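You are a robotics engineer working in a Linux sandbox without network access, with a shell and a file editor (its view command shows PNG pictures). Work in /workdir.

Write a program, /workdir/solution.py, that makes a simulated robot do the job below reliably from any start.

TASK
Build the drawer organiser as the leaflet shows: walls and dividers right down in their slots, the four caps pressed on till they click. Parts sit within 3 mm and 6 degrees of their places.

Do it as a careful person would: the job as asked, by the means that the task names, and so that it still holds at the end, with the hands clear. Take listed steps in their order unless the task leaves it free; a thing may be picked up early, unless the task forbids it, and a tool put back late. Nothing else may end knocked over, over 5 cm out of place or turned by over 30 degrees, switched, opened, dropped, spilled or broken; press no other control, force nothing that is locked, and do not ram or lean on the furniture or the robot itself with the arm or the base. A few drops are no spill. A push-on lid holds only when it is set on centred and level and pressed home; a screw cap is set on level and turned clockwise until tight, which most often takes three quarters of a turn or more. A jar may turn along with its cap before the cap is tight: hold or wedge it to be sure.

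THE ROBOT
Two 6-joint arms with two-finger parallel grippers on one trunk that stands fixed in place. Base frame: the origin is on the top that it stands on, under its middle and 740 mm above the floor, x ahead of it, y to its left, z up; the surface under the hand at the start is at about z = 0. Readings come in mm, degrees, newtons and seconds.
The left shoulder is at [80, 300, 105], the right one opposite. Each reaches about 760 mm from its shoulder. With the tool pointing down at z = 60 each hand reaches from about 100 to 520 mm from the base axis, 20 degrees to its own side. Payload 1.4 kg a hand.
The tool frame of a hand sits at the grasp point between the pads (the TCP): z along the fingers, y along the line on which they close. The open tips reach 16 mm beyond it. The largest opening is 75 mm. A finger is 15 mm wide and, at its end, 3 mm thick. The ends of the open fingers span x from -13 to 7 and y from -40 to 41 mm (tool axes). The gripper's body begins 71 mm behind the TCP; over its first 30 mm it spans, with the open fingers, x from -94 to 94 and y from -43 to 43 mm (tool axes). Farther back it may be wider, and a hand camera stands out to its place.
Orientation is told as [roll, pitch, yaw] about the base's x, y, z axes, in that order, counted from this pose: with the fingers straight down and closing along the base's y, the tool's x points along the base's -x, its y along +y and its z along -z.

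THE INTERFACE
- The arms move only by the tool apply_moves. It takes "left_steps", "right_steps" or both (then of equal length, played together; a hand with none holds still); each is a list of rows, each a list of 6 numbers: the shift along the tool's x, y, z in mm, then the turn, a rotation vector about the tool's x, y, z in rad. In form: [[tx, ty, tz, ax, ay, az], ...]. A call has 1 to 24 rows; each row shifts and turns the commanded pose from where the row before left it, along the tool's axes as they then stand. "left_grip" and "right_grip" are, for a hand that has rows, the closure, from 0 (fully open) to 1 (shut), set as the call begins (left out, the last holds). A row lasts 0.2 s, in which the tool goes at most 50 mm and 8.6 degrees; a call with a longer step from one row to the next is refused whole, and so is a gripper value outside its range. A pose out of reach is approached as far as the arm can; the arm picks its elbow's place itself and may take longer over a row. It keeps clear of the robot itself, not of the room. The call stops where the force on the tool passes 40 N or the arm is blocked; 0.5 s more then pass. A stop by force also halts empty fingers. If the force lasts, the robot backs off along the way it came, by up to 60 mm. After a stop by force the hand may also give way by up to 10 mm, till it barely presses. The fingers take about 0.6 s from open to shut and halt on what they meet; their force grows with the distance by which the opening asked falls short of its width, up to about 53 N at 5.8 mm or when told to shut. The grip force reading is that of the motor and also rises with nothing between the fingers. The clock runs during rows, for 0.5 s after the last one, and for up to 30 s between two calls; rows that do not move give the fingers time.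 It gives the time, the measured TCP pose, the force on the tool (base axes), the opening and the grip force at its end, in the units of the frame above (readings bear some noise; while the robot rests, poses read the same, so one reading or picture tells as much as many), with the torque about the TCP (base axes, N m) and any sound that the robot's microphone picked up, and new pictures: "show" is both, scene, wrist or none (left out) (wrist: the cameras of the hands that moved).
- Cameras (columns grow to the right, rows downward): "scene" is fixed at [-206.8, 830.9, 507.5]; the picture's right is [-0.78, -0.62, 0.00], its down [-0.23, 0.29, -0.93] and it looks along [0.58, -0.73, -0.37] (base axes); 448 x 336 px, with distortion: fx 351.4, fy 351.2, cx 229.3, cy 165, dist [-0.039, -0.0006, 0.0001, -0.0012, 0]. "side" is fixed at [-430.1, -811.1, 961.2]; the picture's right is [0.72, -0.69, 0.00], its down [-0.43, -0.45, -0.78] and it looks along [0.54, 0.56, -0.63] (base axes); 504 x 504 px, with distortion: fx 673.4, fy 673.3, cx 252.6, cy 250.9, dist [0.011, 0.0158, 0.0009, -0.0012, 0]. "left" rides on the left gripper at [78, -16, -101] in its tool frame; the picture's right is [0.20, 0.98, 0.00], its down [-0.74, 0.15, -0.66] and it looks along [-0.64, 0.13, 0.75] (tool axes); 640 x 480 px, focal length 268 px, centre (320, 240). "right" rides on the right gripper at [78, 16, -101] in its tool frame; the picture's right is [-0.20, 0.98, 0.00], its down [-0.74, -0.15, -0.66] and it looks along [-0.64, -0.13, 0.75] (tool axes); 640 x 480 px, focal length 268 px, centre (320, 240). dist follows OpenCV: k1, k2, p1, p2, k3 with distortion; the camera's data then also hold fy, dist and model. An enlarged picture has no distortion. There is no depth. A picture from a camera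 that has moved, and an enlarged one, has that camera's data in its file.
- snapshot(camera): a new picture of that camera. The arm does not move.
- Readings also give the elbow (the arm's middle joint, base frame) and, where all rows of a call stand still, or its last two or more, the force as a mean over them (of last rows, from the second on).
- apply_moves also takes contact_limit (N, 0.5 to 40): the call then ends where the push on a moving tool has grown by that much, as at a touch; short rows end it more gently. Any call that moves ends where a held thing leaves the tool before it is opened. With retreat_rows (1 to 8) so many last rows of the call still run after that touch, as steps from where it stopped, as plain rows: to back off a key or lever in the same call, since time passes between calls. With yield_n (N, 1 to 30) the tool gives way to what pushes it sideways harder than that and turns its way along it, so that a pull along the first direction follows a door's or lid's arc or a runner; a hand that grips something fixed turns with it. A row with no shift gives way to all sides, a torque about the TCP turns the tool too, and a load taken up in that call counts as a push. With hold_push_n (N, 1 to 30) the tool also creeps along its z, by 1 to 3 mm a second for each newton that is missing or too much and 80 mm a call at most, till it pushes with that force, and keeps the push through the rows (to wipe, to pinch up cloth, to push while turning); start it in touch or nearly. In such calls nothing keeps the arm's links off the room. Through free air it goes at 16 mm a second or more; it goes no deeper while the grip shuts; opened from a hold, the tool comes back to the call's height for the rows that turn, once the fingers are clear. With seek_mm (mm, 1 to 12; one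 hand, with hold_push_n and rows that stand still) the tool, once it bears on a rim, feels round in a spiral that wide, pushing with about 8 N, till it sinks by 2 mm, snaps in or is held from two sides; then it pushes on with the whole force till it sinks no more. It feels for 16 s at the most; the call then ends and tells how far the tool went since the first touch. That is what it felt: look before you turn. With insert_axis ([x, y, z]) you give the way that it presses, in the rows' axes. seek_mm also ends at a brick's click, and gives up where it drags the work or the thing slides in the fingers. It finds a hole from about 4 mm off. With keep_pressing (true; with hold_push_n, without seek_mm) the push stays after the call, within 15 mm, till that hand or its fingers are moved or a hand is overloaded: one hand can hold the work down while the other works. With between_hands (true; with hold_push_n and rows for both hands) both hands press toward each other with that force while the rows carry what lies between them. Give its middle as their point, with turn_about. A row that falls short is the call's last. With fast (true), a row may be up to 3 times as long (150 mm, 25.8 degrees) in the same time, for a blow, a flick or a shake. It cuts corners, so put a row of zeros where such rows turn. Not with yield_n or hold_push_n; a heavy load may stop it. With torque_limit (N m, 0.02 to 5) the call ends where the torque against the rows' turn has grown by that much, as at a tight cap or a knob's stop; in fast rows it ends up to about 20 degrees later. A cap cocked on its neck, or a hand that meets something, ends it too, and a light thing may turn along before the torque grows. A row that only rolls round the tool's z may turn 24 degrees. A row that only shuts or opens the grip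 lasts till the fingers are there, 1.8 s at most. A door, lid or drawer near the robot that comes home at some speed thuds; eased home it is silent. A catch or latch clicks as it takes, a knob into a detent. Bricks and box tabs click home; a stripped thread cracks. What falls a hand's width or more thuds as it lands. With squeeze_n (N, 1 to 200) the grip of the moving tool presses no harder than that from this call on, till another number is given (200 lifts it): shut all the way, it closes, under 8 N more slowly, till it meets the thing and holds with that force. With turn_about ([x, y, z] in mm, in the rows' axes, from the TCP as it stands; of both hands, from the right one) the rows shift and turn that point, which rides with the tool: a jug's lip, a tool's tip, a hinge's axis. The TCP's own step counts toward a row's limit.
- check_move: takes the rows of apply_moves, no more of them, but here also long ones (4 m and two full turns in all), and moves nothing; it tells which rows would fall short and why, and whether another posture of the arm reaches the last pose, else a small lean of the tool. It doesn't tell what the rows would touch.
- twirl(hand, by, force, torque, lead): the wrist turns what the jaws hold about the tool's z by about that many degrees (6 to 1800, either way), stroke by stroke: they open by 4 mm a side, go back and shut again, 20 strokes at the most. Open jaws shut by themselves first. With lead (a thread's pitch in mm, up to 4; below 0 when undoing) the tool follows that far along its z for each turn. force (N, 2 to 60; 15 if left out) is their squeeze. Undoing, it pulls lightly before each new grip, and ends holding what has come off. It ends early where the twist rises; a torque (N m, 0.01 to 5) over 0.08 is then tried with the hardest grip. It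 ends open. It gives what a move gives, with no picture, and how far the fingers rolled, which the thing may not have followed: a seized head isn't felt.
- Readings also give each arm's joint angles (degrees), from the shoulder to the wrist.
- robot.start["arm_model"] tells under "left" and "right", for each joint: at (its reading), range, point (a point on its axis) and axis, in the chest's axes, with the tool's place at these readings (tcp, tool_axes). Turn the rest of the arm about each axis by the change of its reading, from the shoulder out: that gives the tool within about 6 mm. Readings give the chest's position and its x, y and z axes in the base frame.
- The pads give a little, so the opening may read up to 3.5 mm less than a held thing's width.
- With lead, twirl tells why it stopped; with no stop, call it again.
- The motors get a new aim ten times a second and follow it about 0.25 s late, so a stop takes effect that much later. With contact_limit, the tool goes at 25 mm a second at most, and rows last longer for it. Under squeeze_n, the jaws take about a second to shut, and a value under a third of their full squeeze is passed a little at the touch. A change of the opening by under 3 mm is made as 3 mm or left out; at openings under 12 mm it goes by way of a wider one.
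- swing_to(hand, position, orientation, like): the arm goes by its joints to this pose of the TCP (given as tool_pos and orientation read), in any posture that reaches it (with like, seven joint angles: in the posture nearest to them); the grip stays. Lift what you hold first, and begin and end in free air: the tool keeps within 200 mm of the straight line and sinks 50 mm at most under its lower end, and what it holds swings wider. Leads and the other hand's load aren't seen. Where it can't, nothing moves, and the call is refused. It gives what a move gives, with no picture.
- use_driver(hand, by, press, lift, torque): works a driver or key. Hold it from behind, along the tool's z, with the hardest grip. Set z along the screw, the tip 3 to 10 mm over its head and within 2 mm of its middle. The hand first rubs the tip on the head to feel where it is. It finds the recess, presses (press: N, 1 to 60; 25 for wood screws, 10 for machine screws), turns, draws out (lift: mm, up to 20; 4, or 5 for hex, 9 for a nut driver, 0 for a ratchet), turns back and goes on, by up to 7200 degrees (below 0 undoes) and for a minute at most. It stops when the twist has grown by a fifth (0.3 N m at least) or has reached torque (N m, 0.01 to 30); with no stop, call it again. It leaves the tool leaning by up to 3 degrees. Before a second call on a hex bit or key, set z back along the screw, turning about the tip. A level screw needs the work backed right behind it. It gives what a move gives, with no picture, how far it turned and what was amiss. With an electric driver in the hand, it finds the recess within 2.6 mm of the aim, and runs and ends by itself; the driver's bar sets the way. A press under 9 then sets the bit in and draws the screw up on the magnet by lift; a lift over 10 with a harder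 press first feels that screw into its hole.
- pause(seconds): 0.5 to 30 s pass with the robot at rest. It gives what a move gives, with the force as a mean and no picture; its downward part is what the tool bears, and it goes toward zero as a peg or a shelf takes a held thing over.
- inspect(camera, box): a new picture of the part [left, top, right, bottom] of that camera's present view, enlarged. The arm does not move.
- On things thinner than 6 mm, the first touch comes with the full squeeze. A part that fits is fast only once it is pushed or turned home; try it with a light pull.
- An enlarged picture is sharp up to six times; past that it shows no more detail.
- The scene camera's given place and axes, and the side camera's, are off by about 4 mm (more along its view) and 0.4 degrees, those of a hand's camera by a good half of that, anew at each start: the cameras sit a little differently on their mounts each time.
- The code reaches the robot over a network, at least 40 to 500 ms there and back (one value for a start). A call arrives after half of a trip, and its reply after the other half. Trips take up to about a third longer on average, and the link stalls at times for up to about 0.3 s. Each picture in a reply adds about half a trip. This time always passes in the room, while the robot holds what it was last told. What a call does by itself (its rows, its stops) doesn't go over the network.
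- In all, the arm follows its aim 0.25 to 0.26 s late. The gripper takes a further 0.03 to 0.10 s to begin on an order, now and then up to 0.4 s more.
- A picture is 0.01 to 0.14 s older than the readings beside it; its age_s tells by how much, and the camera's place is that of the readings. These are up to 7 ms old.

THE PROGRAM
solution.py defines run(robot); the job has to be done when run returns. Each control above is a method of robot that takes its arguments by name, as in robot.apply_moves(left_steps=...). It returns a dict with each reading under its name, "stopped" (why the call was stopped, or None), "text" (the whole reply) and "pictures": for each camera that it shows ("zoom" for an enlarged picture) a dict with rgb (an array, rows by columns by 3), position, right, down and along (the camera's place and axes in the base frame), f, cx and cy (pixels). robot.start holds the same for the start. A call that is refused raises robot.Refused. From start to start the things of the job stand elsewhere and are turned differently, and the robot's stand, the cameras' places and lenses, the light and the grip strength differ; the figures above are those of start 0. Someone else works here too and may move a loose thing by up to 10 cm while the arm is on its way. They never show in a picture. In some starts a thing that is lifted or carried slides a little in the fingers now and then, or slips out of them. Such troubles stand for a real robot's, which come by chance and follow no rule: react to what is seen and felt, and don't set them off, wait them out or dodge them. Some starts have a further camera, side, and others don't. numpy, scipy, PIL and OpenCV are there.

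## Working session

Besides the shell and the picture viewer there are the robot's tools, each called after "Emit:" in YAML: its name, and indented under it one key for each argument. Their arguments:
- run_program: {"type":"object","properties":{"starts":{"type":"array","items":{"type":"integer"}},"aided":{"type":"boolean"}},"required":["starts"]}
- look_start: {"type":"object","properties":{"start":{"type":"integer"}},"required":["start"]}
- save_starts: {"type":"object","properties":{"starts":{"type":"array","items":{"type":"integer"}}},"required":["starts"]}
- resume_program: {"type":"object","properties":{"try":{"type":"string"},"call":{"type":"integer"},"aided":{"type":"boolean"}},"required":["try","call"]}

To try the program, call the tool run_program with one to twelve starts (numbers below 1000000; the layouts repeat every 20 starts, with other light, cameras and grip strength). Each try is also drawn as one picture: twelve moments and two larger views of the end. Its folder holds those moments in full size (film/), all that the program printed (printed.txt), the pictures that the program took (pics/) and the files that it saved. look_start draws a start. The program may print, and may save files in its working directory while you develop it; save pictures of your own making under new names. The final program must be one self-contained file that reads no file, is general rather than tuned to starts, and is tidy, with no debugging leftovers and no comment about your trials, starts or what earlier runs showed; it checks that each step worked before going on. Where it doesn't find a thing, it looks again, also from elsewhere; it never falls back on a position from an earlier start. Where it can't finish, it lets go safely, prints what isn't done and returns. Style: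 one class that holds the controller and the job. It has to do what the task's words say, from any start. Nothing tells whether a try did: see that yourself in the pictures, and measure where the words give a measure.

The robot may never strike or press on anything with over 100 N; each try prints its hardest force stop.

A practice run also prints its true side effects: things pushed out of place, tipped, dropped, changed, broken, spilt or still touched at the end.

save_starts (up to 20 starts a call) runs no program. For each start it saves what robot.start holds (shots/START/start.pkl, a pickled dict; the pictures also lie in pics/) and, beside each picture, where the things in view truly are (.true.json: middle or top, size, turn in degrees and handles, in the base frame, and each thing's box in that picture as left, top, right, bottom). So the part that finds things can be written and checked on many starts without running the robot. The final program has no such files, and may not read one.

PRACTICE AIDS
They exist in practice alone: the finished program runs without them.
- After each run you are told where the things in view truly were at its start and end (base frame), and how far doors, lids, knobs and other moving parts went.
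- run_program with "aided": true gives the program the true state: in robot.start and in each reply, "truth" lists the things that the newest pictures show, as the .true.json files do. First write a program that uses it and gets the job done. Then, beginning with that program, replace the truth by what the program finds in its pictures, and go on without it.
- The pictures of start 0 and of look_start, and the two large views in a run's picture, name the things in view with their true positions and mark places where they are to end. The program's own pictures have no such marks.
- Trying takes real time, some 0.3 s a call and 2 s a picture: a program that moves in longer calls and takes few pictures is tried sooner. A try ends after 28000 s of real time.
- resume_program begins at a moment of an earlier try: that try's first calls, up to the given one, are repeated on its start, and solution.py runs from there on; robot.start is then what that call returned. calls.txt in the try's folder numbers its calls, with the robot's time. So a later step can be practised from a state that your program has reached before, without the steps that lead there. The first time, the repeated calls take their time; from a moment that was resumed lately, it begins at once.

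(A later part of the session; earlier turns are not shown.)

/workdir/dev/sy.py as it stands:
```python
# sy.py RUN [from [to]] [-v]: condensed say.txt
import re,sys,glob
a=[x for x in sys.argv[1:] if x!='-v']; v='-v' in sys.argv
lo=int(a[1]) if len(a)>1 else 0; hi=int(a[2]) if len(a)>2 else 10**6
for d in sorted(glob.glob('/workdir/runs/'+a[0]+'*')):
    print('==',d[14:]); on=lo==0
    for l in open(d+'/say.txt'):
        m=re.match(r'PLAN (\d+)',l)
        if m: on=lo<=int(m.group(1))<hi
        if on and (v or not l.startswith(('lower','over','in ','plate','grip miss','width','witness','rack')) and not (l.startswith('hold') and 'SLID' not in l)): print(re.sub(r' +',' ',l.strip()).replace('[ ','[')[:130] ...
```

View /workdir/dev/m.png

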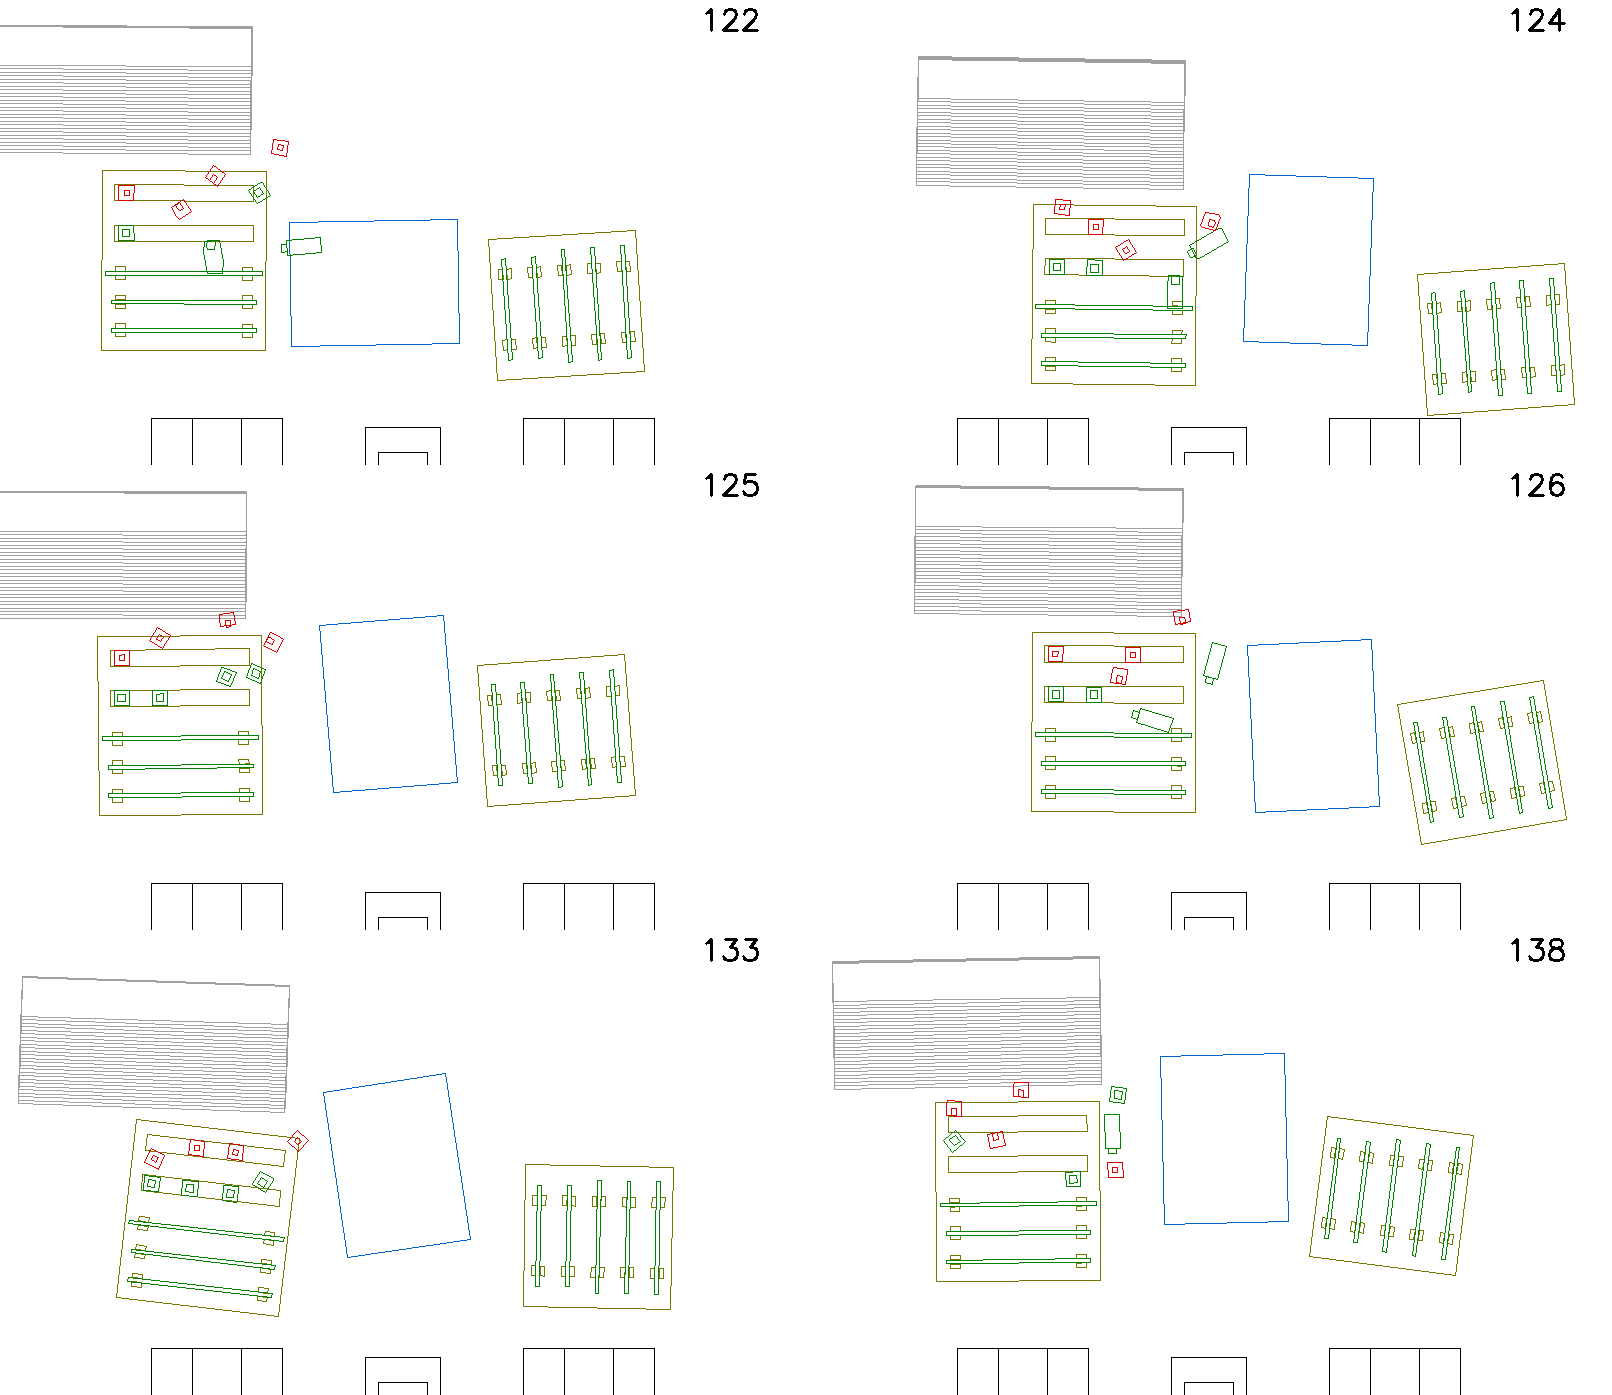

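View /workdir/dev/m2.png

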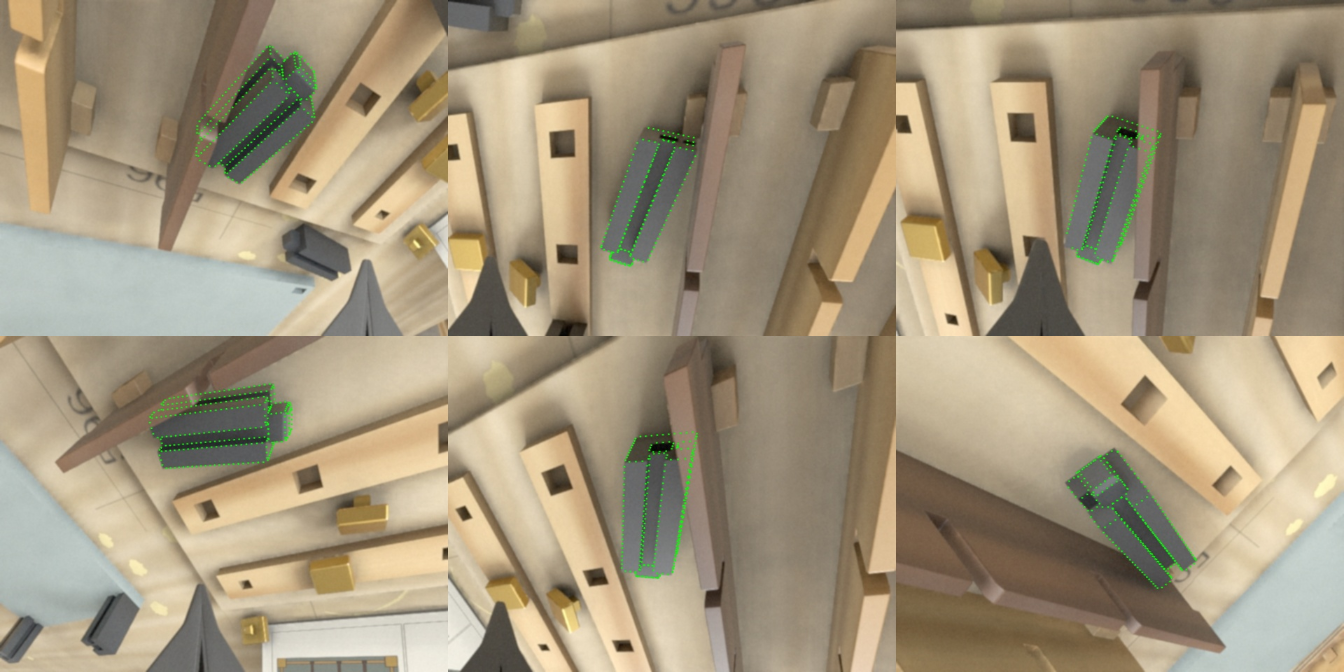

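```bash
cd /workdir/dev; python3 sy.py 035_start133 | grep -v '^sight' | cut -c1-110 | awk '!/^examine/ || NR<14 || (++n%4==0)' | head -75
```

```text
== 035_start133
examine post [373.3 227.2 42.2] q 0.61 mg 36.56 col 0.77 tilt 2.99
examine post [373.6 226. 42.1] q 0.76 mg 56.69 col 0.84 tilt 2.03
examine post [354.7 278.3 44.7] q 0.74 mg 45.17 col 0.74 tilt 0.54
examine post [363.6 343.4 43.3] q 0.77 mg 35.09 col 0.70 tilt 1.73
examine post [370.8 405.2 42.9] q 0.81 mg 55.51 col 0.71 tilt 0.93
examine cap [439.2 169.6 19.5] q 0.75 mg 121.32 col 0.86 tilt 2.94
examine cap [410.9 400.5 21.2] q 0.45 mg 66.91 col 0.68 tilt 4.82
examine cap [428.4 332.6 20.7] q 0.73 mg 123.51 col 0.90 tilt 1.49
examine cap [421.6 269.9 20.9] q 0.76 mg 129.26 col 0.89 tilt 3.38
examine cap [307.1 -216.1 24.8] q 0.31 mg 50.65 col 0.67 tilt 84.17
examine cap [195.4 242.1 19.8] q 0.12 mg 7.95 col 0.31 tilt 109.79
examine cap [324.9 -213.8 26.6] q 0.22 mg 31.57 col 0.34 tilt 87.36
direction [7.3 7.8]
checkpoint postpost 173 t6 cpu27
PLAN 173 post loose [373. 226. 19.] -> [-123. 88.] left put 4.19 t6 cpu27
PLAN 182 post held [373. 229. 19.] -> [-123. 88.] left put 2.46 t6 cpu28
PLAN 196 post loose [354. 278. 22.] -> [-123. -88.] left put 1.97 t6 cpu29
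PLAN 205 post held [357. 281. 20.] -> [-123. -88.] left put 1.11 t7 cpu29
hold 2 0.61 0.85 331 mv 2.67 SLID [1. 0.2 2.3 -0.1 -0.5 -0.3]
PLAN 221 post loose [364. 344. 20.] -> [123. -88.] left put 1.34 t7 cpu30
PLAN 232 post held [364. 340. 19.] -> [123. -88.] left put 0.82 t8 cpu30
PLAN 247 post loose [371. 406. 20.] -> [123. 88.] left put 2.13 t8 cpu31
PLAN 256 post held [369. 404. 18.] -> [123. 88.] left put 1.21 t9 cpu31
seat post 0.82 0.84 405 [-0.3]
seat post 0.64 0.65 252 [0.5]
seat post 0.80 0.80 499 [0.]
seat post 0.19 0.32 53 [-8.2]
seat post 0.21 0.25 312 [0.]
UNSEATED post
examine post [536. -58.7 36.1] q 0.72 mg 37.25 col 0.88 tilt 0.37
examine post [505.4 177.6 98. ] q 0.29 mg 5.31 col 0.43 tilt 62.69
examine post [279.3 79.6 23.8] q 0.21 mg 0.05 col 0.76 tilt 27.57
examine post [508.3 115.2 36.2] q 0.55 mg 4.52 col 0.91 tilt 0.44
examine post [306.4 74.8 25.1] q 0.62 mg 56.13 col 0.97 tilt 90.21
examine post [306.5 75.7 25. ] q 0.77 mg 76.37 col 0.98 tilt 89.60
PLAN 569 post loose [284. 82. 25.] -> [123. 88.] left hand over 11.97 t29 cpu77
FAILED 582
examine post [314. 55.8 14.3] q 0.66 mg 4.61 col 0.91 tilt 89.51
examine post [307.5 57.1 13.6] q 0.65 mg 28.15 col 0.95 tilt 89.94
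examine post [306.5 55.9 12.9] q 0.66 mg 18.99 col 0.96 tilt 89.91
examine post [306.8 57. 13.3] q 0.56 mg 22.33 col 0.93 tilt 90.08
examine post [305.8 56.2 14.7] q 0.61 mg 5.91 col 0.94 tilt 90.30
examine post [307.1 56.7 12.9] q 0.73 mg 23.16 col 0.92 tilt 90.00
examine post [305.2 56.5 13.6] q 0.59 mg 11.25 col 0.85 tilt 90.23
examine post [306.8 57.4 13. ] q 0.88 mg 33.10 col 0.92 tilt 89.95
examine post [306.2 56.8 13.3] q 0.85 mg 38.77 col 0.94 tilt 90.04
examine post [305.3 56.1 13.5] q 0.82 mg 32.59 col 0.86 tilt 90.08
checkpoint end 873 t42 cpu233
```

```bash
cd /workdir/dev; python3 sy.py 035_start138 | grep -v '^sight' | cut -c1-130 | awk '!/^examine/ || NR<14 || (++n%4==0)' | head -75
```

```text
== 035_start138
examine post [450.9 156.1 12.5] q 0.82 mg 4.44 col 0.91 tilt 89.64
examine post [451. 156. 12.5] q 0.81 mg 77.59 col 0.91 tilt 89.93
examine post [513.9 146.4 32.2] q 0.88 mg 53.35 col 0.91 tilt 0.13
examine post [377. 219.4 50.5] q 0.70 mg 2.39 col 0.81 tilt 179.51
examine post [378. 219.1 41.4] q 0.87 mg 85.77 col 0.64 tilt 0.12
examine post [439.6 410.9 41.9] q 0.90 mg 81.95 col 0.73 tilt 2.32
examine cap [393.1 151.1 9.5] q 0.84 mg 126.06 col 0.88 tilt 1.42
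examine cap [519.1 303.2 15.5] q 0.67 mg 125.81 col 0.85 tilt 134.96
examine cap [444.3 343.7 19. ] q 0.84 mg 111.30 col 0.92 tilt 42.91
examine cap [489.3 411.3 18.5] q 0.72 mg 60.33 col 0.87 tilt 41.36
direction [7.6 17.7]
checkpoint postpost 157 t5 cpu26
PLAN 157 post loose [514. 146. 9.] -> [-123. -88.] left put 3.01 t5 cpu26
PLAN 166 post held [513. 145. 9.] -> [-123. -88.] left put 1.38 t5 cpu26
PLAN 187 post loose [378. 219. 18.] -> [-123. 88.] left set down 7.20 t6 cpu33
PLAN 197 post held [378. 219. 18.] -> [-123. 88.] left set down 6.70 t6 cpu36
PLAN 210 post loose [344. 110. 9.] -> [-123. 88.] right put 2.17 t7 cpu37
PLAN 219 post held [346. 108. 8.] -> [-123. 88.] right put 1.32 t7 cpu37
PLAN 233 post loose [440. 410. 19.] -> [123. -88.] left put 1.44 t7 cpu38
PLAN 244 post held [441. 408. 18.] -> [123. -88.] left put 0.79 t7 cpu38
hold 2 0.58 0.67 213 mv 1.76 SLID [1.5 -0. -0.9 0.1 0.1 -0.2]
hold 2 0.48 0.83 215 mv 1.23 SLID [-1.4 0.4 1.1 -0.1 -0.2 0.3]
seat post 0.77 0.78 299 [0.2]
seat post 0.68 0.67 254 [0.5]
seat post 0.52 0.84 405 [0.9]
PLAN 307 post loose [428. 155. 12.] -> [123. 88.] left hand over 14.04 t10 cpu44
PLAN 320 post held [428. 155. 12.] -> [123. 88.] left hand over 9.97 t10 cpu46
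PLAN 334 post held [473. -19. 118.] -> [123. 88.] right put 0.95 t11 cpu47
seat post 0.79 0.79 320 [0.1]
seat post 0.85 0.86 272 [0.1]
seat post 0.77 0.77 442 [-0.]
seat post 0.87 0.86 109 [-0.]
checkpoint longwall 355 t12 cpu49
PLAN 355 long wall loose [246. 307. 9.] -> [0. -88.] left put 1.94 t12 cpu50
PLAN 362 long wall held [244. 306. 9.] -> [0. -88.] left put 1.12 t13 cpu50
PLAN 374 short wall loose [363. -199. 9.] -> [123. 0.] right put 1.62 t13 cpu51
PLAN 382 short wall held [363. -199. 9.] -> [123. 0.] right put 1.05 t14 cpu51
PLAN 394 long wall loose [292. 307. 9.] -> [0. 88.] right put 3.81 t14 cpu52
PLAN 403 long wall held [290. 307. 9.] -> [0. 88.] right put 1.79 t14 cpu52
tip right 9.57 2.57
NUDGE short wall [6.6 27.7 0. ]
tip right 12.28 1.60
NUDGE short wall [-62.9 12.5 0. ]
tip right 10.92 2.08
NUDGE short wall [-46.2 9.1 0. ]
examine short wall [272.4 -204.3 37.4] q 0.80 mg 54.19 col 1.05 tilt 4.94
tip right 7.89 1.70
NUDGE short wall [27.6 -6.2 0. ]
tip right 8.44 2.96
NUDGE short wall [31.7 -1.3 0. ]
tip right 11.41 1.74
NUDGE short wall [-29.4 -9.7 0. ]
tip right 9.68 2.22
NUDGE short wall [20.3 1.6 0. ]
examine short wall [331.6 -207. 36.7] q 0.83 mg 59.91 col 1.10 tilt 5.01
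tip right 11.94 1.30
NUDGE short wall [-27. -4.8 0. ]
tip right 7.91 2.22
NUDGE short wall [31.3 -12.8 0. ]
tip right 11.21 1.75
NUDGE short wall [-21.4 -1.9 0. ]
tip right 8.94 2.39
NUDGE short wall [26.3 3.9 0. ]
examine short wall [331.5 -209.1 36.8] q 0.67 mg 33.97 col 1.09 tilt 9.49
tip right 11.39 1.65
NUDGE short wall [-22.7 6.3 0. ]
tip right 9.24 1.76
NUDGE short wall [25.6 0. 0. ]
tip right 11.71 1.90
NUDGE short wall [-21.4 -3.9 0. ]
tip right 11.24 1.79
NUDGE short wall [-26.6 -15.6 0. ]
examine short wall [322.2 -209.7 36.5] q 0.81 mg 61.02 col 1.10 tilt 4.95
tip right 8.59 2.28
```

```bash
cd /workdir/dev; python3 sy.py 035_start133 256 600 -v | cut -c1-120 | head -50; ls ../runs/035_start133/o0[23]*.jpg | xargs -n1 basename | tr '\n' ' '; grep -n 'STOP\|heard' ../runs/035_start133/say.txt
```

```text
== 035_start133
PLAN 256 post held [369. 404. 18.] -> [123. 88.] left put 1.21 t9 cpu31
witness [0.4] [-48.4 -213.6 123.5]
plate right 0.78 428 1 [-0.8 -0.3 0. ]
plate left 0.84 110 1 [-1.2 0.4 0.1]
hold 2 0.83 0.83 256 mv 0.15 [2. 0.1 0.7 0.6 1.3 -0.1]
over [0.5 -0.1 13.4]
in 270 [0.7 0.2 -0. ]
lower 270 [0.7 0.2 -0. ] 0
plate left 0.81 507 1 [1.4 0.9 0.2]
plate right 0.74 533 1 [-0.3 -0.4 0.1]
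seat post 0.82 0.84 405 [-0.3]
seat post 0.64 0.65 252 [0.5]
seat post 0.80 0.80 499 [0.]
seat post 0.19 0.32 53 [-8.2]
seat post 0.21 0.25 312 [0.]
UNSEATED post
examine post [310.1 -114.2 24.1] q 0.32 mg 9.70 col 0.31 tilt 88.13
examine post [508.6 116.4 34.8] q 0.89 mg 27.61 col 0.90 tilt 0.35
examine post [507.8 116.4 36.4] q 0.82 mg 48.09 col 0.83 tilt 0.07
examine post [536. -58.7 36.1] q 0.72 mg 37.25 col 0.88 tilt 0.37
examine post [520.6 127.6 30.8] q 0.33 mg 11.46 col 0.59 tilt 112.10
examine post [508.2 118.7 35.6] q 0.95 mg 57.22 col 0.87 tilt 0.16
examine post [526.9 206.3 100.2] q 0.17 mg 9.42 col 0.59 tilt 81.05
examine post [505.4 177.6 98. ] q 0.29 mg 5.31 col 0.43 tilt 62.69
examine post [533.5 -58.5 34.8] q 0.91 mg 60.46 col 0.87 tilt 0.48
examine post [534.1 -60.1 29.9] q 0.74 mg 25.67 col 0.93 tilt 0.89
examine post [262.6 80.9 30.4] q 0.65 mg 23.99 col 0.79 tilt 1.46
examine post [279.3 79.6 23.8] q 0.21 mg 0.05 col 0.76 tilt 27.57
examine post [304.7 73.5 23.6] q 0.55 mg 28.75 col 0.98 tilt 94.08
examine post [532.1 133. 18.6] q 0.39 mg 6.40 col 0.74 tilt 105.82
examine post [511. 110.6 31.8] q 0.45 mg 3.79 col 0.92 tilt 2.55
examine post [508.3 115.2 36.2] q 0.55 mg 4.52 col 0.91 tilt 0.44
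examine post [563.6 227.7 62.3] q 0.37 mg 4.27 col 0.31 tilt 100.23
examine post [305.8 73.9 24.5] q 0.66 mg 5.05 col 0.96 tilt 90.76
examine post [306.7 74.5 25.8] q 0.63 mg 9.58 col 0.93 tilt 89.97
examine post [306.4 74.8 25.1] q 0.62 mg 56.13 col 0.97 tilt 90.21
examine post [512.1 117.2 38.4] q 0.40 mg 15.31 col 0.86 tilt 10.44
examine post [532.9 128.4 23.6] q 0.30 mg 4.93 col 0.88 tilt 28.70
examine post [541.2 121.6 17.5] q 0.66 mg 51.28 col 0.88 tilt 96.10
examine post [306.5 75.7 25. ] q 0.77 mg 76.37 col 0.98 tilt 89.60
PLAN 569 post loose [284. 82. 25.] -> [123. 88.] left hand over 11.97 t29 cpu77
sight post left q 0.16 44 [3.5 2.6 -0.4 -0.7 3.4 7.4]
grip miss [-0.4 2.4 2.4]
width 7.60
FAILED 582
examine post [306.5 56.4 13.2] q 0.86 mg 34.93 col 0.92 tilt 89.48
examine post [304.5 55.9 16.9] q 0.60 mg 24.17 col 0.92 tilt 90.94
examine post [306.5 57.4 13.6] q 0.87 mg 35.88 col 0.94 tilt 89.91
examine post [314. 55.8 14.3] q 0.66 mg 4.61 col 0.91 tilt 89.51
o0201_sight.jpg o0209_plate.jpg o0210_plate.jpg o0212_hold.jpg o0225_sight.jpg o0236_plate.jpg o0237_plate.jpg o0239_hold.jpg o0252_sight.jpg o0262_plate.jpg o0263_plate.jpg o0265_hold.jpg o0276_plate.jpg o0282_plate.jpg o0292_examine.jpg o0338_examine.jpg o0344_examine.jpg o0355_examine.jpg o0364_examine.jpg o0371_examine.jpg o0378_examine.jpg o0384_examine.jpg o0392_examine.jpg 
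```

View /workdir/runs/035_start133/film.png

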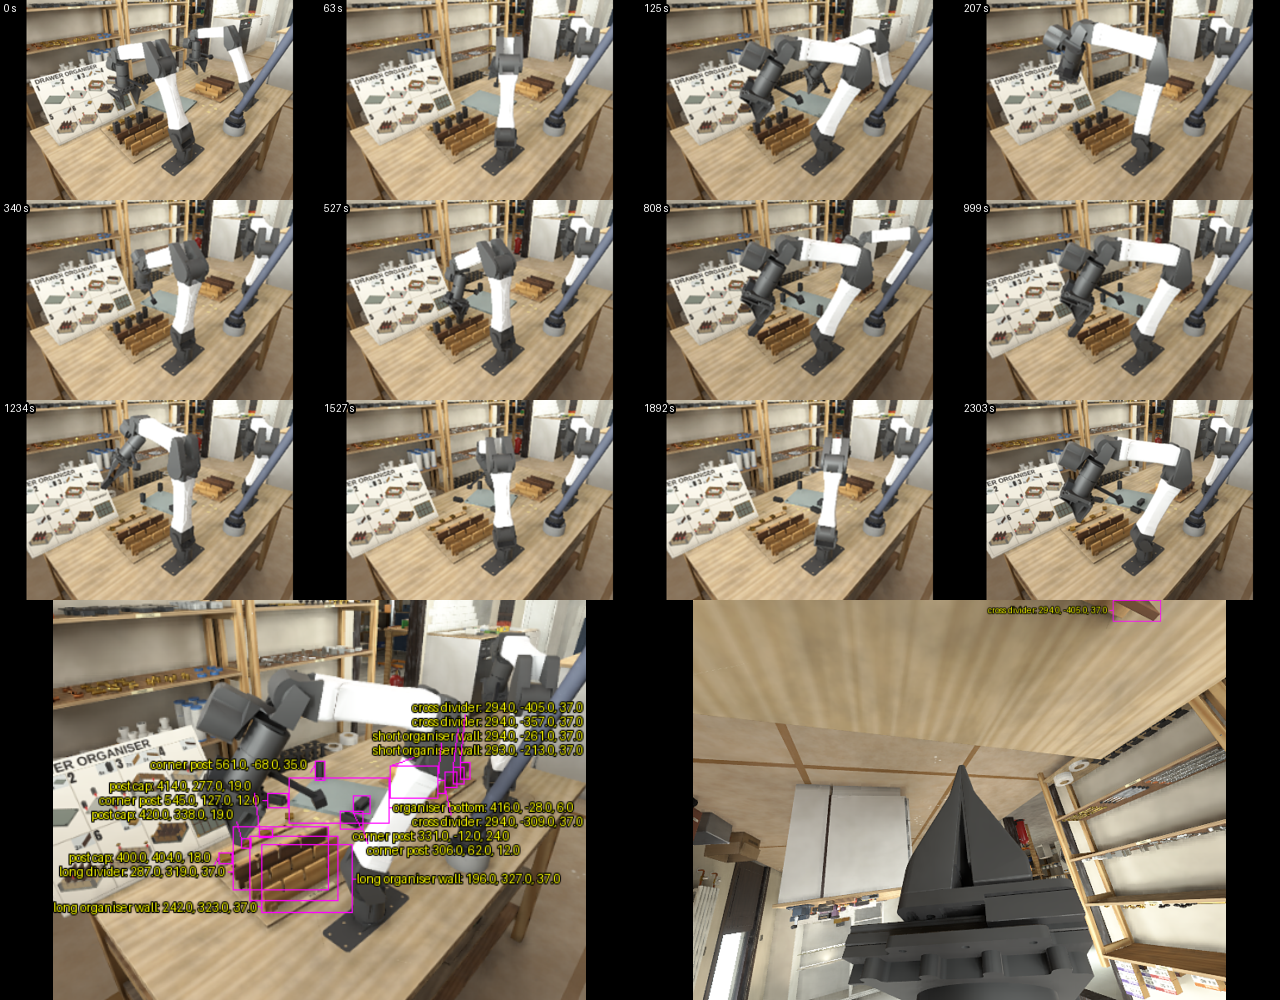

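```bash
cd /workdir/dev; d=../runs/035_start133; python3 -c "
import cv2,sys,numpy as np
r=[np.hstack([cv2.imread('$d/o0276_plate.jpg'),cv2.imread('$d/o0282_plate.jpg'),cv2.imread('$d/o0263_plate.jpg')]),cv2.imread('$d/o0292_examine.jpg'),cv2.imread('$d/o0338_examine.jpg')]
cv2.imwrite('m.png',cv2.resize(np.vstack(r),None,fx=.8,fy=.8))"; sed -n '266,295p' $d/log.txt | cut -c1-170
```

```text
266 apply_moves left rows 3 pos [296.4, -79.9, 51.9] F [-0.1, -2.3, 0.5] M [0.02, 0.03, 0.04] w 23.2 J [66.2, 38.0, 0.0, 72.0, 70.2, 97.2, -103.9] left joints allow a tur
267 apply_moves left rows 1 pos [296.4, -82.1, 54.9] F [1.9, -5.7, 0.2] M [0.01, 0.06, 0.05] w 23.2 J [66.4, 37.9, 0.0, 71.5, 70.3, 97.2, -103.9] left joints allow a turn
268 apply_moves left rows 1 pos [296.8, -79.1, 51.0] F [2.3, -5.4, 0.4] M [0.06, 0.02, 0.0] w 23.2 J [66.1, 37.8, 0.0, 72.5, 69.8, 97.2, -103.9] left joints allow a turn 
269 apply_moves left rows 1 pos [297.7, -81.0, 54.9] F [0.2, 0.4, -0.8] M [0.0, 0.0, 0.01] w 23.2 J [66.2, 37.9, 0.0, 71.5, 70.3, 97.3, -103.9] left joints allow a turn a
270 apply_moves left rows 6 pos [297.7, -80.5, 41.6] F [-0.9, 3.1, 1.9] M [0.04, 0.05, 0.04] w 23.2 J [66.1, 38.0, 0.0, 74.3, 67.2, 97.2, -103.9] left joints allow a turn
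271 apply_moves left rows 1 pos [297.4, -80.6, 41.8] F [-1.1, 2.8, -0.7] M [-0.01, -0.02, 0.01] w 23.2 J [66.1, 38.1, 0.0, 74.2, 67.4, 97.2, -103.9] left joints allow a t
272 apply_moves left rows 3 pos [297.3, -80.9, 41.9] F [0.4, -0.2, 1.2] M [0.0, -0.01, 0.01] w 36.0 J [66.2, 38.1, 0.0, 74.3, 67.3, 97.2, -103.9] left joints allow a turn
273 apply_moves left rows 7 pos [298.1, -81.4, 76.2] F [-0.5, -0.6, 0.0] M [0.03, -0.02, 0.04] w 36.0 J [66.1, 38.1, 0.0, 66.4, 75.6, 97.2, -104.0] left joints allow a tu
274 apply_moves right rows 24 pos [190.2, -481.0, 213.0] F [1.4, -3.1, 1.7] M [-0.03, -0.04, 0.09] w 0.0 J [-54.3, -24.9, 0.0, 105.6, 69.3, 89.9, 0.0] right joints allow 
275 apply_moves left rows 12 pos [351.2, -34.1, 234.2] F [-0.2, -0.4, -0.7] M [-0.01, 0.03, 0.0] w 23.2 J [63.3, 13.1, 0.0, 79.0, 60.5, 115.3, -101.2] left joints allow a
276 snapshot  taken
277 apply_moves left rows 24 pos [391.2, 330.0, 228.9] F [3.5, -1.5, 1.6] M [0.02, 0.04, 0.0] w 23.2 J [7.5, -4.7, 0.0, 91.5, 64.9, 103.5, -53.3] left joints allow a turn
278 apply_moves left rows 24 pos [200.5, 480.1, 214.9] F [1.6, -1.0, -1.3] M [0.02, -0.01, 0.01] w 23.2 J [-50.4, -23.3, 0.0, 104.2, 69.5, 91.1, -4.1] left joints allow a
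279 apply_moves left rows 5 pos [186.4, 481.8, 214.2] F [0.7, -0.4, 0.2] M [0.03, 0.0, 0.0] w 23.2 J [-55.2, -25.1, 0.0, 105.5, 69.7, 90.0, -0.2] left joints allow a turn
280 apply_moves right rows 24 pos [414.5, -261.4, 226.3] F [-1.5, 0.1, -1.0] M [0.04, 0.0, -0.02] w 0.0 J [1.0, -5.5, 0.0, 93.3, 55.1, 69.1, -40.4] right joints allow a t
281 apply_moves right rows 12 pos [416.9, -93.8, 230.3] F [-0.9, 0.4, -0.1] M [-0.01, -0.03, 0.0] w 0.0 J [23.0, 2.1, 0.0, 88.4, 49.4, 60.4, -56.8] right joints allow a t
282 snapshot  taken
283 apply_moves right rows 10 pos [327.5, -74.7, 127.8] F [-0.7, -0.2, 0.4] M [0.02, -0.03, 0.0] w 0.0 J [36.1, 16.4, 0.0, 84.4, 71.0, 71.5, -43.0] right joints allow a t
284 inspect  2.00 times; it has an f, cx and cy of its own
285 apply_moves right rows 17 pos [289.5, -29.0, 125.4] F [1.4, -1.1, 0.3] M [0.01, -0.03, 0.04] w 0.0 J [46.5, -1.0, 0.0, 108.4, 43.0, 91.8, 34.7] right joints allow a t
286 inspect  1.90 times; it has an f, cx and cy of its own
287 apply_moves right rows 7 pos [286.9, -53.8, 128.0] F [0.1, -1.0, 0.0] M [0.04, -0.03, 0.0] w 0.0 J [51.2, 3.9, 0.0, 100.1, 56.2, 104.3, 25.5] right joints allow a tur
288 inspect  1.90 times; it has an f, cx and cy of its own
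289 apply_moves right rows 15 pos [326.3, -100.1, 136.2] F [1.5, 0.4, 1.4] M [-0.01, 0.0, -0.03] w 0.0 J [29.6, -2.2, 0.0, 106.6, 51.3, 65.5, -42.2] right joints allow a 
290 inspect  1.82 times; it has an f, cx and cy of its own
291 apply_moves right rows 20 pos [282.7, -13.9, 126.2] F [-0.2, -1.8, -0.9] M [0.02, 0.02, 0.01] w 0.0 J [66.2, 18.5, 0.0, 86.9, 77.1, 106.2, -97.1] right joints allow a
292 inspect  2.29 times; it has an f, cx and cy of its own
293 apply_moves right rows 24 pos [352.4, -307.1, 180.6] F [3.9, 0.5, 1.9] M [0.03, -0.05, 0.05] w 0.0 J [10.7, -1.2, 0.0, 94.8, 74.0, 99.4, -52.4] right joints allow a t
294 apply_moves right rows 24 pos [213.9, -469.5, 211.5] F [0.1, -0.3, -0.1] M [-0.03, 0.02, -0.02] w 0.0 J [-45.2, -21.7, 0.0, 103.5, 70.7, 91.4, -7.7] right joints allo
295 apply_moves right rows 6 pos [189.0, -479.8, 216.0] F [-0.8, 1.2, -2.9] M [-0.03, -0.08, 0.03] w 0.0 J [-54.2, -25.1, 0.0, 105.1, 69.9, 90.2, 0.1] right joints allow 
```

View /workdir/dev/m.png

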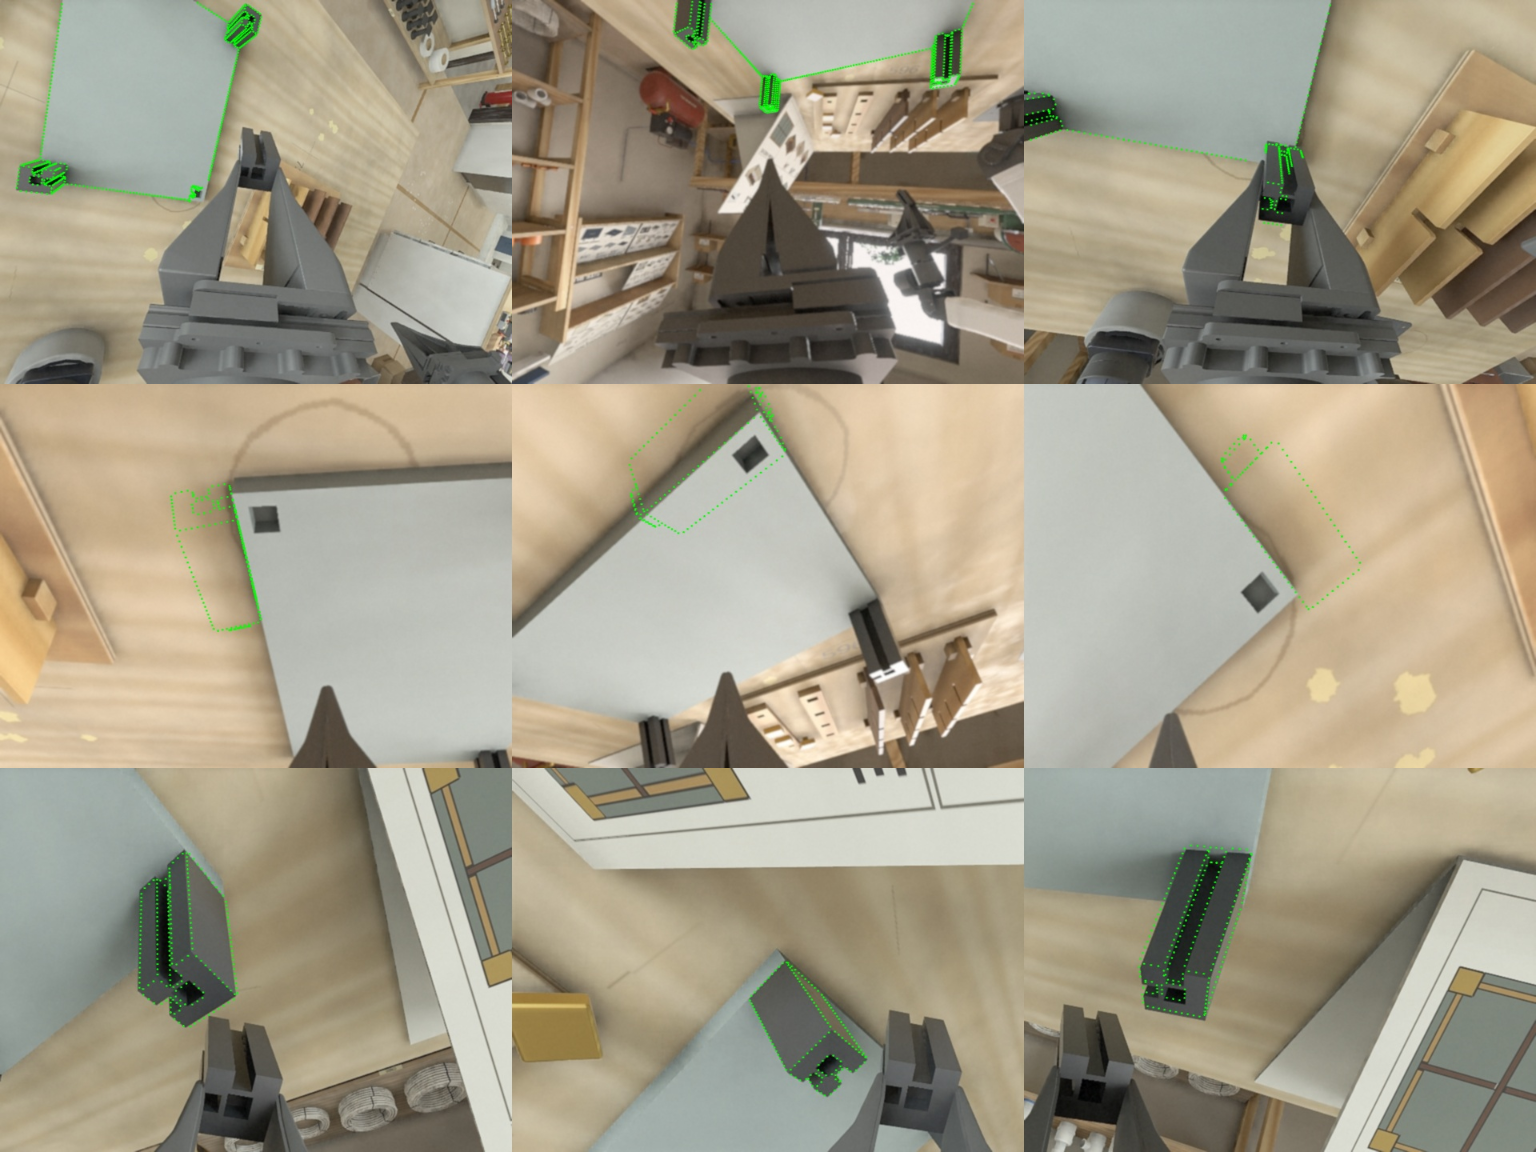

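```bash
cd /workdir/dev; python3 sy.py 035_start122 | grep -v '^sight.*q 0\.[6-9]' | cut -c1-120 | sed 's/ cpu[0-9]*//' | awk 'NR>9' | grep -v '^seat [a-z ]*0\.[6-9]'; python3 sy.py 035_start124 | grep -v '^sight.*q 0\.[6-9]' | cut -c1-120 | sed 's/ cpu[0-9]*//' | awk 'NR>9' | grep -v '^seat [a-z ]*0\.[6-9]'
```

```text
examine cap [265.9 -163.2 25.1] q 0.30 mg 0.24 col 0.31 tilt 90.73
examine cap [469.3 445.9 21.7] q 0.87 mg 114.83 col 0.87 tilt 1.62
direction [5.1 6.1]
checkpoint postpost 154 t5
PLAN 154 post loose [469. 233. 20.] -> [-123. -88.] left put 2.26 t5
PLAN 161 post held [469. 233. 20.] -> [-123. -88.] left put 1.36 t6
PLAN 178 post loose [404. 447. 22.] -> [123. -88.] left put 1.59 t6
PLAN 187 post held [404. 447. 22.] -> [123. -88.] left put 0.92 t7
PLAN 202 post loose [382. 309. 22.] -> [123. 88.] left put 2.14 t7
PLAN 210 post held [382. 308. 21.] -> [123. 88.] left put 1.50 t8
PLAN 226 post loose [380. 187. 26.] -> [-123. 88.] right set down 8.92 t8
PLAN 239 post held [382. 187. 25.] -> [-123. 88.] right set down 6.82 t9
hold 2 0.57 0.62 275 mv 1.76 SLID [-0.1 -0.3 0.4 -0.2 -1. -0.1]
PLAN 250 post loose [311. 2. 21.] -> [-123. 88.] right put 1.35 t10
PLAN 259 post held [312. 2. 21.] -> [-123. 88.] right put 0.76 t10
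checkpoint longwall 278 t11
PLAN 278 long wall loose [247. 354. 9.] -> [0. -88.] left put 2.02 t11
PLAN 286 long wall held [247. 354. 9.] -> [0. -88.] left put 1.26 t11
seat post 0.00 0.00 0 [0.]
PLAN 333 short wall loose [281. -168. 9.] -> [-123. 0.] right put 1.49 t14
PLAN 342 short wall held [281. -168. 9.] -> [-123. 0.] right put 0.93 t14
PLAN 357 short wall loose [284. -216. 10.] -> [123. 0.] right put 4.62 t15
PLAN 363 short wall held [283. -216. 9.] -> [123. 0.] right put 2.65 t15
PLAN 378 long wall loose [293. 353. 10.] -> [0. 88.] left put 1.47 t16
PLAN 389 long wall held [293. 353. 10.] -> [0. 88.] left put 0.91 t17
hold 2 0.22 0.90 237 mv 30.98 SLID [8.3 0.2 -3.7 -0.1 14.6 -0.4]
FAILED 431
PLAN 431 long wall held [293. 353. 10.] -> [0. 88.] left put 4.13 t20
hold 2 0.24 0.84 317 mv 13.07 SLID [-3.6 -0.1 1.3 0. -6.5 0.1]
FAILED 479
PLAN 479 long wall held [293. 353. 10.] -> [0. 88.] left put 6.98 t23
checkpoint longider 505 t25
PLAN 505 long divider loose [339. 353. 10.] -> [0. 0.] left put 1.61 t25
PLAN 513 long divider held [339. 354. 10.] -> [0. 0.] left put 1.03 t25
seat post 0.00 0.00 0 [0.]
seat post 0.42 0.80 287 [0.7]
checkpoint crosider 547 t27
PLAN 547 cross divider loose [287. -264. 10.] -> [-16. 0.] right put 2.03 t27
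PLAN 557 cross divider held [286. -266. 9.] -> [-16. 0.] right put 1.29 t27
PLAN 570 cross divider loose [290. -312. 10.] -> [-70.2 0. ] right put 1.88 t28
PLAN 576 cross divider held [290. -312. 10.] -> [-70.2 0. ] right put 1.13 t28
PLAN 589 cross divider loose [293. -360. 10.] -> [45.8 0. ] right put 2.63 t28
PLAN 595 cross divider held [293. -360. 10.] -> [45.8 0. ] right put 1.48 t29
seat post 0.00 0.00 0 [0.]
checkpoint capcap 628 t30
PLAN 628 cap loose [469. 446. 22.] -> [-123. -88.] left put 5.11 t30
PLAN 638 cap held [469. 446. 20.] -> [-123. -88.] left put 2.10 t30
tip right 12.86 2.07
[668] heard: snap
push right 18 [-1.4 1.4 -3.3] [1.6 0.4 17.4]
PLAN 670 cap loose [542. 198. 11.] -> [123. -88.] left put 3.04 t32
PLAN 682 cap held [540. 198. 10.] -> [123. -88.] left put 1.28 t32
tip left 11.58 1.76
push left 18 [-2.2 -1. -2.8] [-1.4 0.6 16.8]
[708] heard: snap
push left 27 [-3.7 -1.3 -5.6] [0.3 0.6 24.8]
examine cap [443.9 358.6 18.7] q 0.81 mg 125.60 col 0.90 tilt 41.70
PLAN 717 cap loose [444. 359. 19.] -> [-123. 88.] left put 4.35 t33
PLAN 723 cap held [444. 359. 18.] -> [-123. 88.] left put 2.09 t33
tip right 9.29 1.63
[744] heard: snap
push right 18 [0.3 -1.4 -2.7] [-1.2 -0.4 16. ]
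examine cap [492.1 304.7 17.4] q 0.59 mg 52.37 col 0.70 tilt 42.82
examine cap [492.2 304. 18. ] q 0.56 mg 41.15 col 0.67 tilt 43.17
examine cap [491.9 303.7 18. ] q 0.58 mg 58.03 col 0.69 tilt 45.35
PLAN 768 cap loose [492. 305. 17.] -> [123. 88.] left put 8.21 t35
PLAN 775 cap held [492. 304. 18.] -> [123. 88.] left put 4.87 t35
tip left 8.40 2.28
[795] heard: snap
push left 18 [-0.9 0.5 -2.2] [0.2 0.5 16.3]
seat post 0.58 0.60 138 [0.9]
checkpoint end 804 t37
examine cap [445.8 236.6 18.2] q 0.85 mg 127.49 col 0.88 tilt 0.32
examine cap [413.5 182.9 18.5] q 0.68 mg 123.05 col 0.89 tilt 1.25
direction [4.9 20.4]
checkpoint postpost 166 t6
PLAN 166 post loose [347. 185. 19.] -> [-123. -88.] right put 2.95 t6
FAILED 181
examine post [349.2 183.6 42.2] q 0.91 mg 82.39 col 0.78 tilt 0.23
PLAN 189 post loose [349. 184. 19.] -> [-123. -88.] right put 3.24 t6
PLAN 199 post held [349. 184. 21.] -> [-123. -88.] right put 1.77 t7
PLAN 216 post loose [349. 245. 19.] -> [-123. 88.] left set down 6.36 t7
PLAN 225 post held [350. 246. 19.] -> [-123. 88.] left set down 5.84 t8
hold 2 0.51 0.63 223 mv 2.96 SLID [1.1 -1.4 -1.9 0.9 -1.1 0.2]
PLAN 238 post loose [180. -49. 9.] -> [-123. 88.] right put 1.32 t9
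PLAN 250 post held [182. -50. 9.] -> [-123. 88.] right put 0.84 t9
PLAN 265 post loose [325. 54. 20.] -> [123. 88.] right put 2.29 t10
PLAN 273 post held [326. 53. 20.] -> [123. 88.] right put 0.92 t10
PLAN 290 post loose [374. 23. 22.] -> [123. -88.] left hand over 11.04 t11
PLAN 297 post held [374. 24. 21.] -> [123. -88.] left hand over 10.04 t12
PLAN 311 post held [422. -67. 125.] -> [123. -88.] right put 0.81 t13
seat post 0.46 0.78 296 [0.1]
checkpoint longwall 338 t14
PLAN 338 short wall loose [226. -367. 8.] -> [-123. 0.] right put 2.23 t14
PLAN 345 short wall held [225. -367. 8.] -> [-123. 0.] right put 1.56 t14
PLAN 362 long wall loose [192. 154. 10.] -> [0. -88.] right put 1.63 t15
PLAN 370 long wall held [192. 154. 10.] -> [0. -88.] right put 0.98 t15
PLAN 382 short wall loose [229. -415. 8.] -> [123. 0.] right put 1.40 t16
PLAN 390 short wall held [230. -415. 8.] -> [123. 0.] right put 0.86 t16
PLAN 403 long wall loose [238. 154. 10.] -> [0. 88.] right put 1.59 t17
PLAN 412 long wall held [238. 155. 10.] -> [0. 88.] right put 0.93 t17
hold 2 0.24 0.88 238 mv 13.87 SLID [-3.2 0.2 0.4 -0. -6.4 0. ]
FAILED 434
PLAN 434 long wall held [238. 155. 10.] -> [0. 88.] right put 3.83 t19
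seat short wall 0.00 0.98 3 [0.6 2. ]
seat post 0.00 0.00 0 [0.]
checkpoint longider 464 t20
PLAN 464 long divider loose [284. 153. 10.] -> [0. 0.] right put 1.67 t20
PLAN 476 long divider held [284. 157. 10.] -> [0. 0.] right put 0.95 t21
hold 1 0.68 0.85 85 mv 3.89 SLID [0.9 -0.3 -0.2 -0.3 -1.4 -0.4]
checkpoint crosider 508 t22
PLAN 508 cross divider loose [233. -463. 8.] -> [-70.2 0. ] right put 1.84 t22
PLAN 514 cross divider held [232. -463. 8.] -> [-70.2 0. ] right put 1.14 t22
PLAN 531 cross divider loose [236. -511. 9.] -> [-16. 0.] right put 1.65 t23
PLAN 539 cross divider held [236. -511. 8.] -> [-16. 0.] right put 0.97 t23
PLAN 563 cross divider loose [240. -559. 9.] -> [45.8 0. ] right put 1.57 t24
PLAN 574 cross divider held [240. -559. 9.] -> [45.8 0. ] right put 0.89 t25
seat short wall 0.00 0.22 31 [-5.7 -1.7]
seat short wall 0.59 0.85 264 [1.4 2. ]
checkpoint capcap 606 t26
PLAN 606 cap loose [377. 134. 17.] -> [-123. -88.] right put 4.46 t26
PLAN 613 cap held [378. 133. 18.] -> [-123. -88.] right put 1.89 t26
tip right 14.60 1.23
[637] heard: snap
push right 18 [-0.2 -1.3 -6.1] [-3.6 -0.1 13.3]
PLAN 639 cap loose [446. 237. 18.] -> [-123. 88.] left set down 8.34 t28
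PLAN 645 cap held [446. 237. 17.] -> [-123. 88.] left set down 7.77 t28
[658] heard: thud
checkpoint end 659 t28
```

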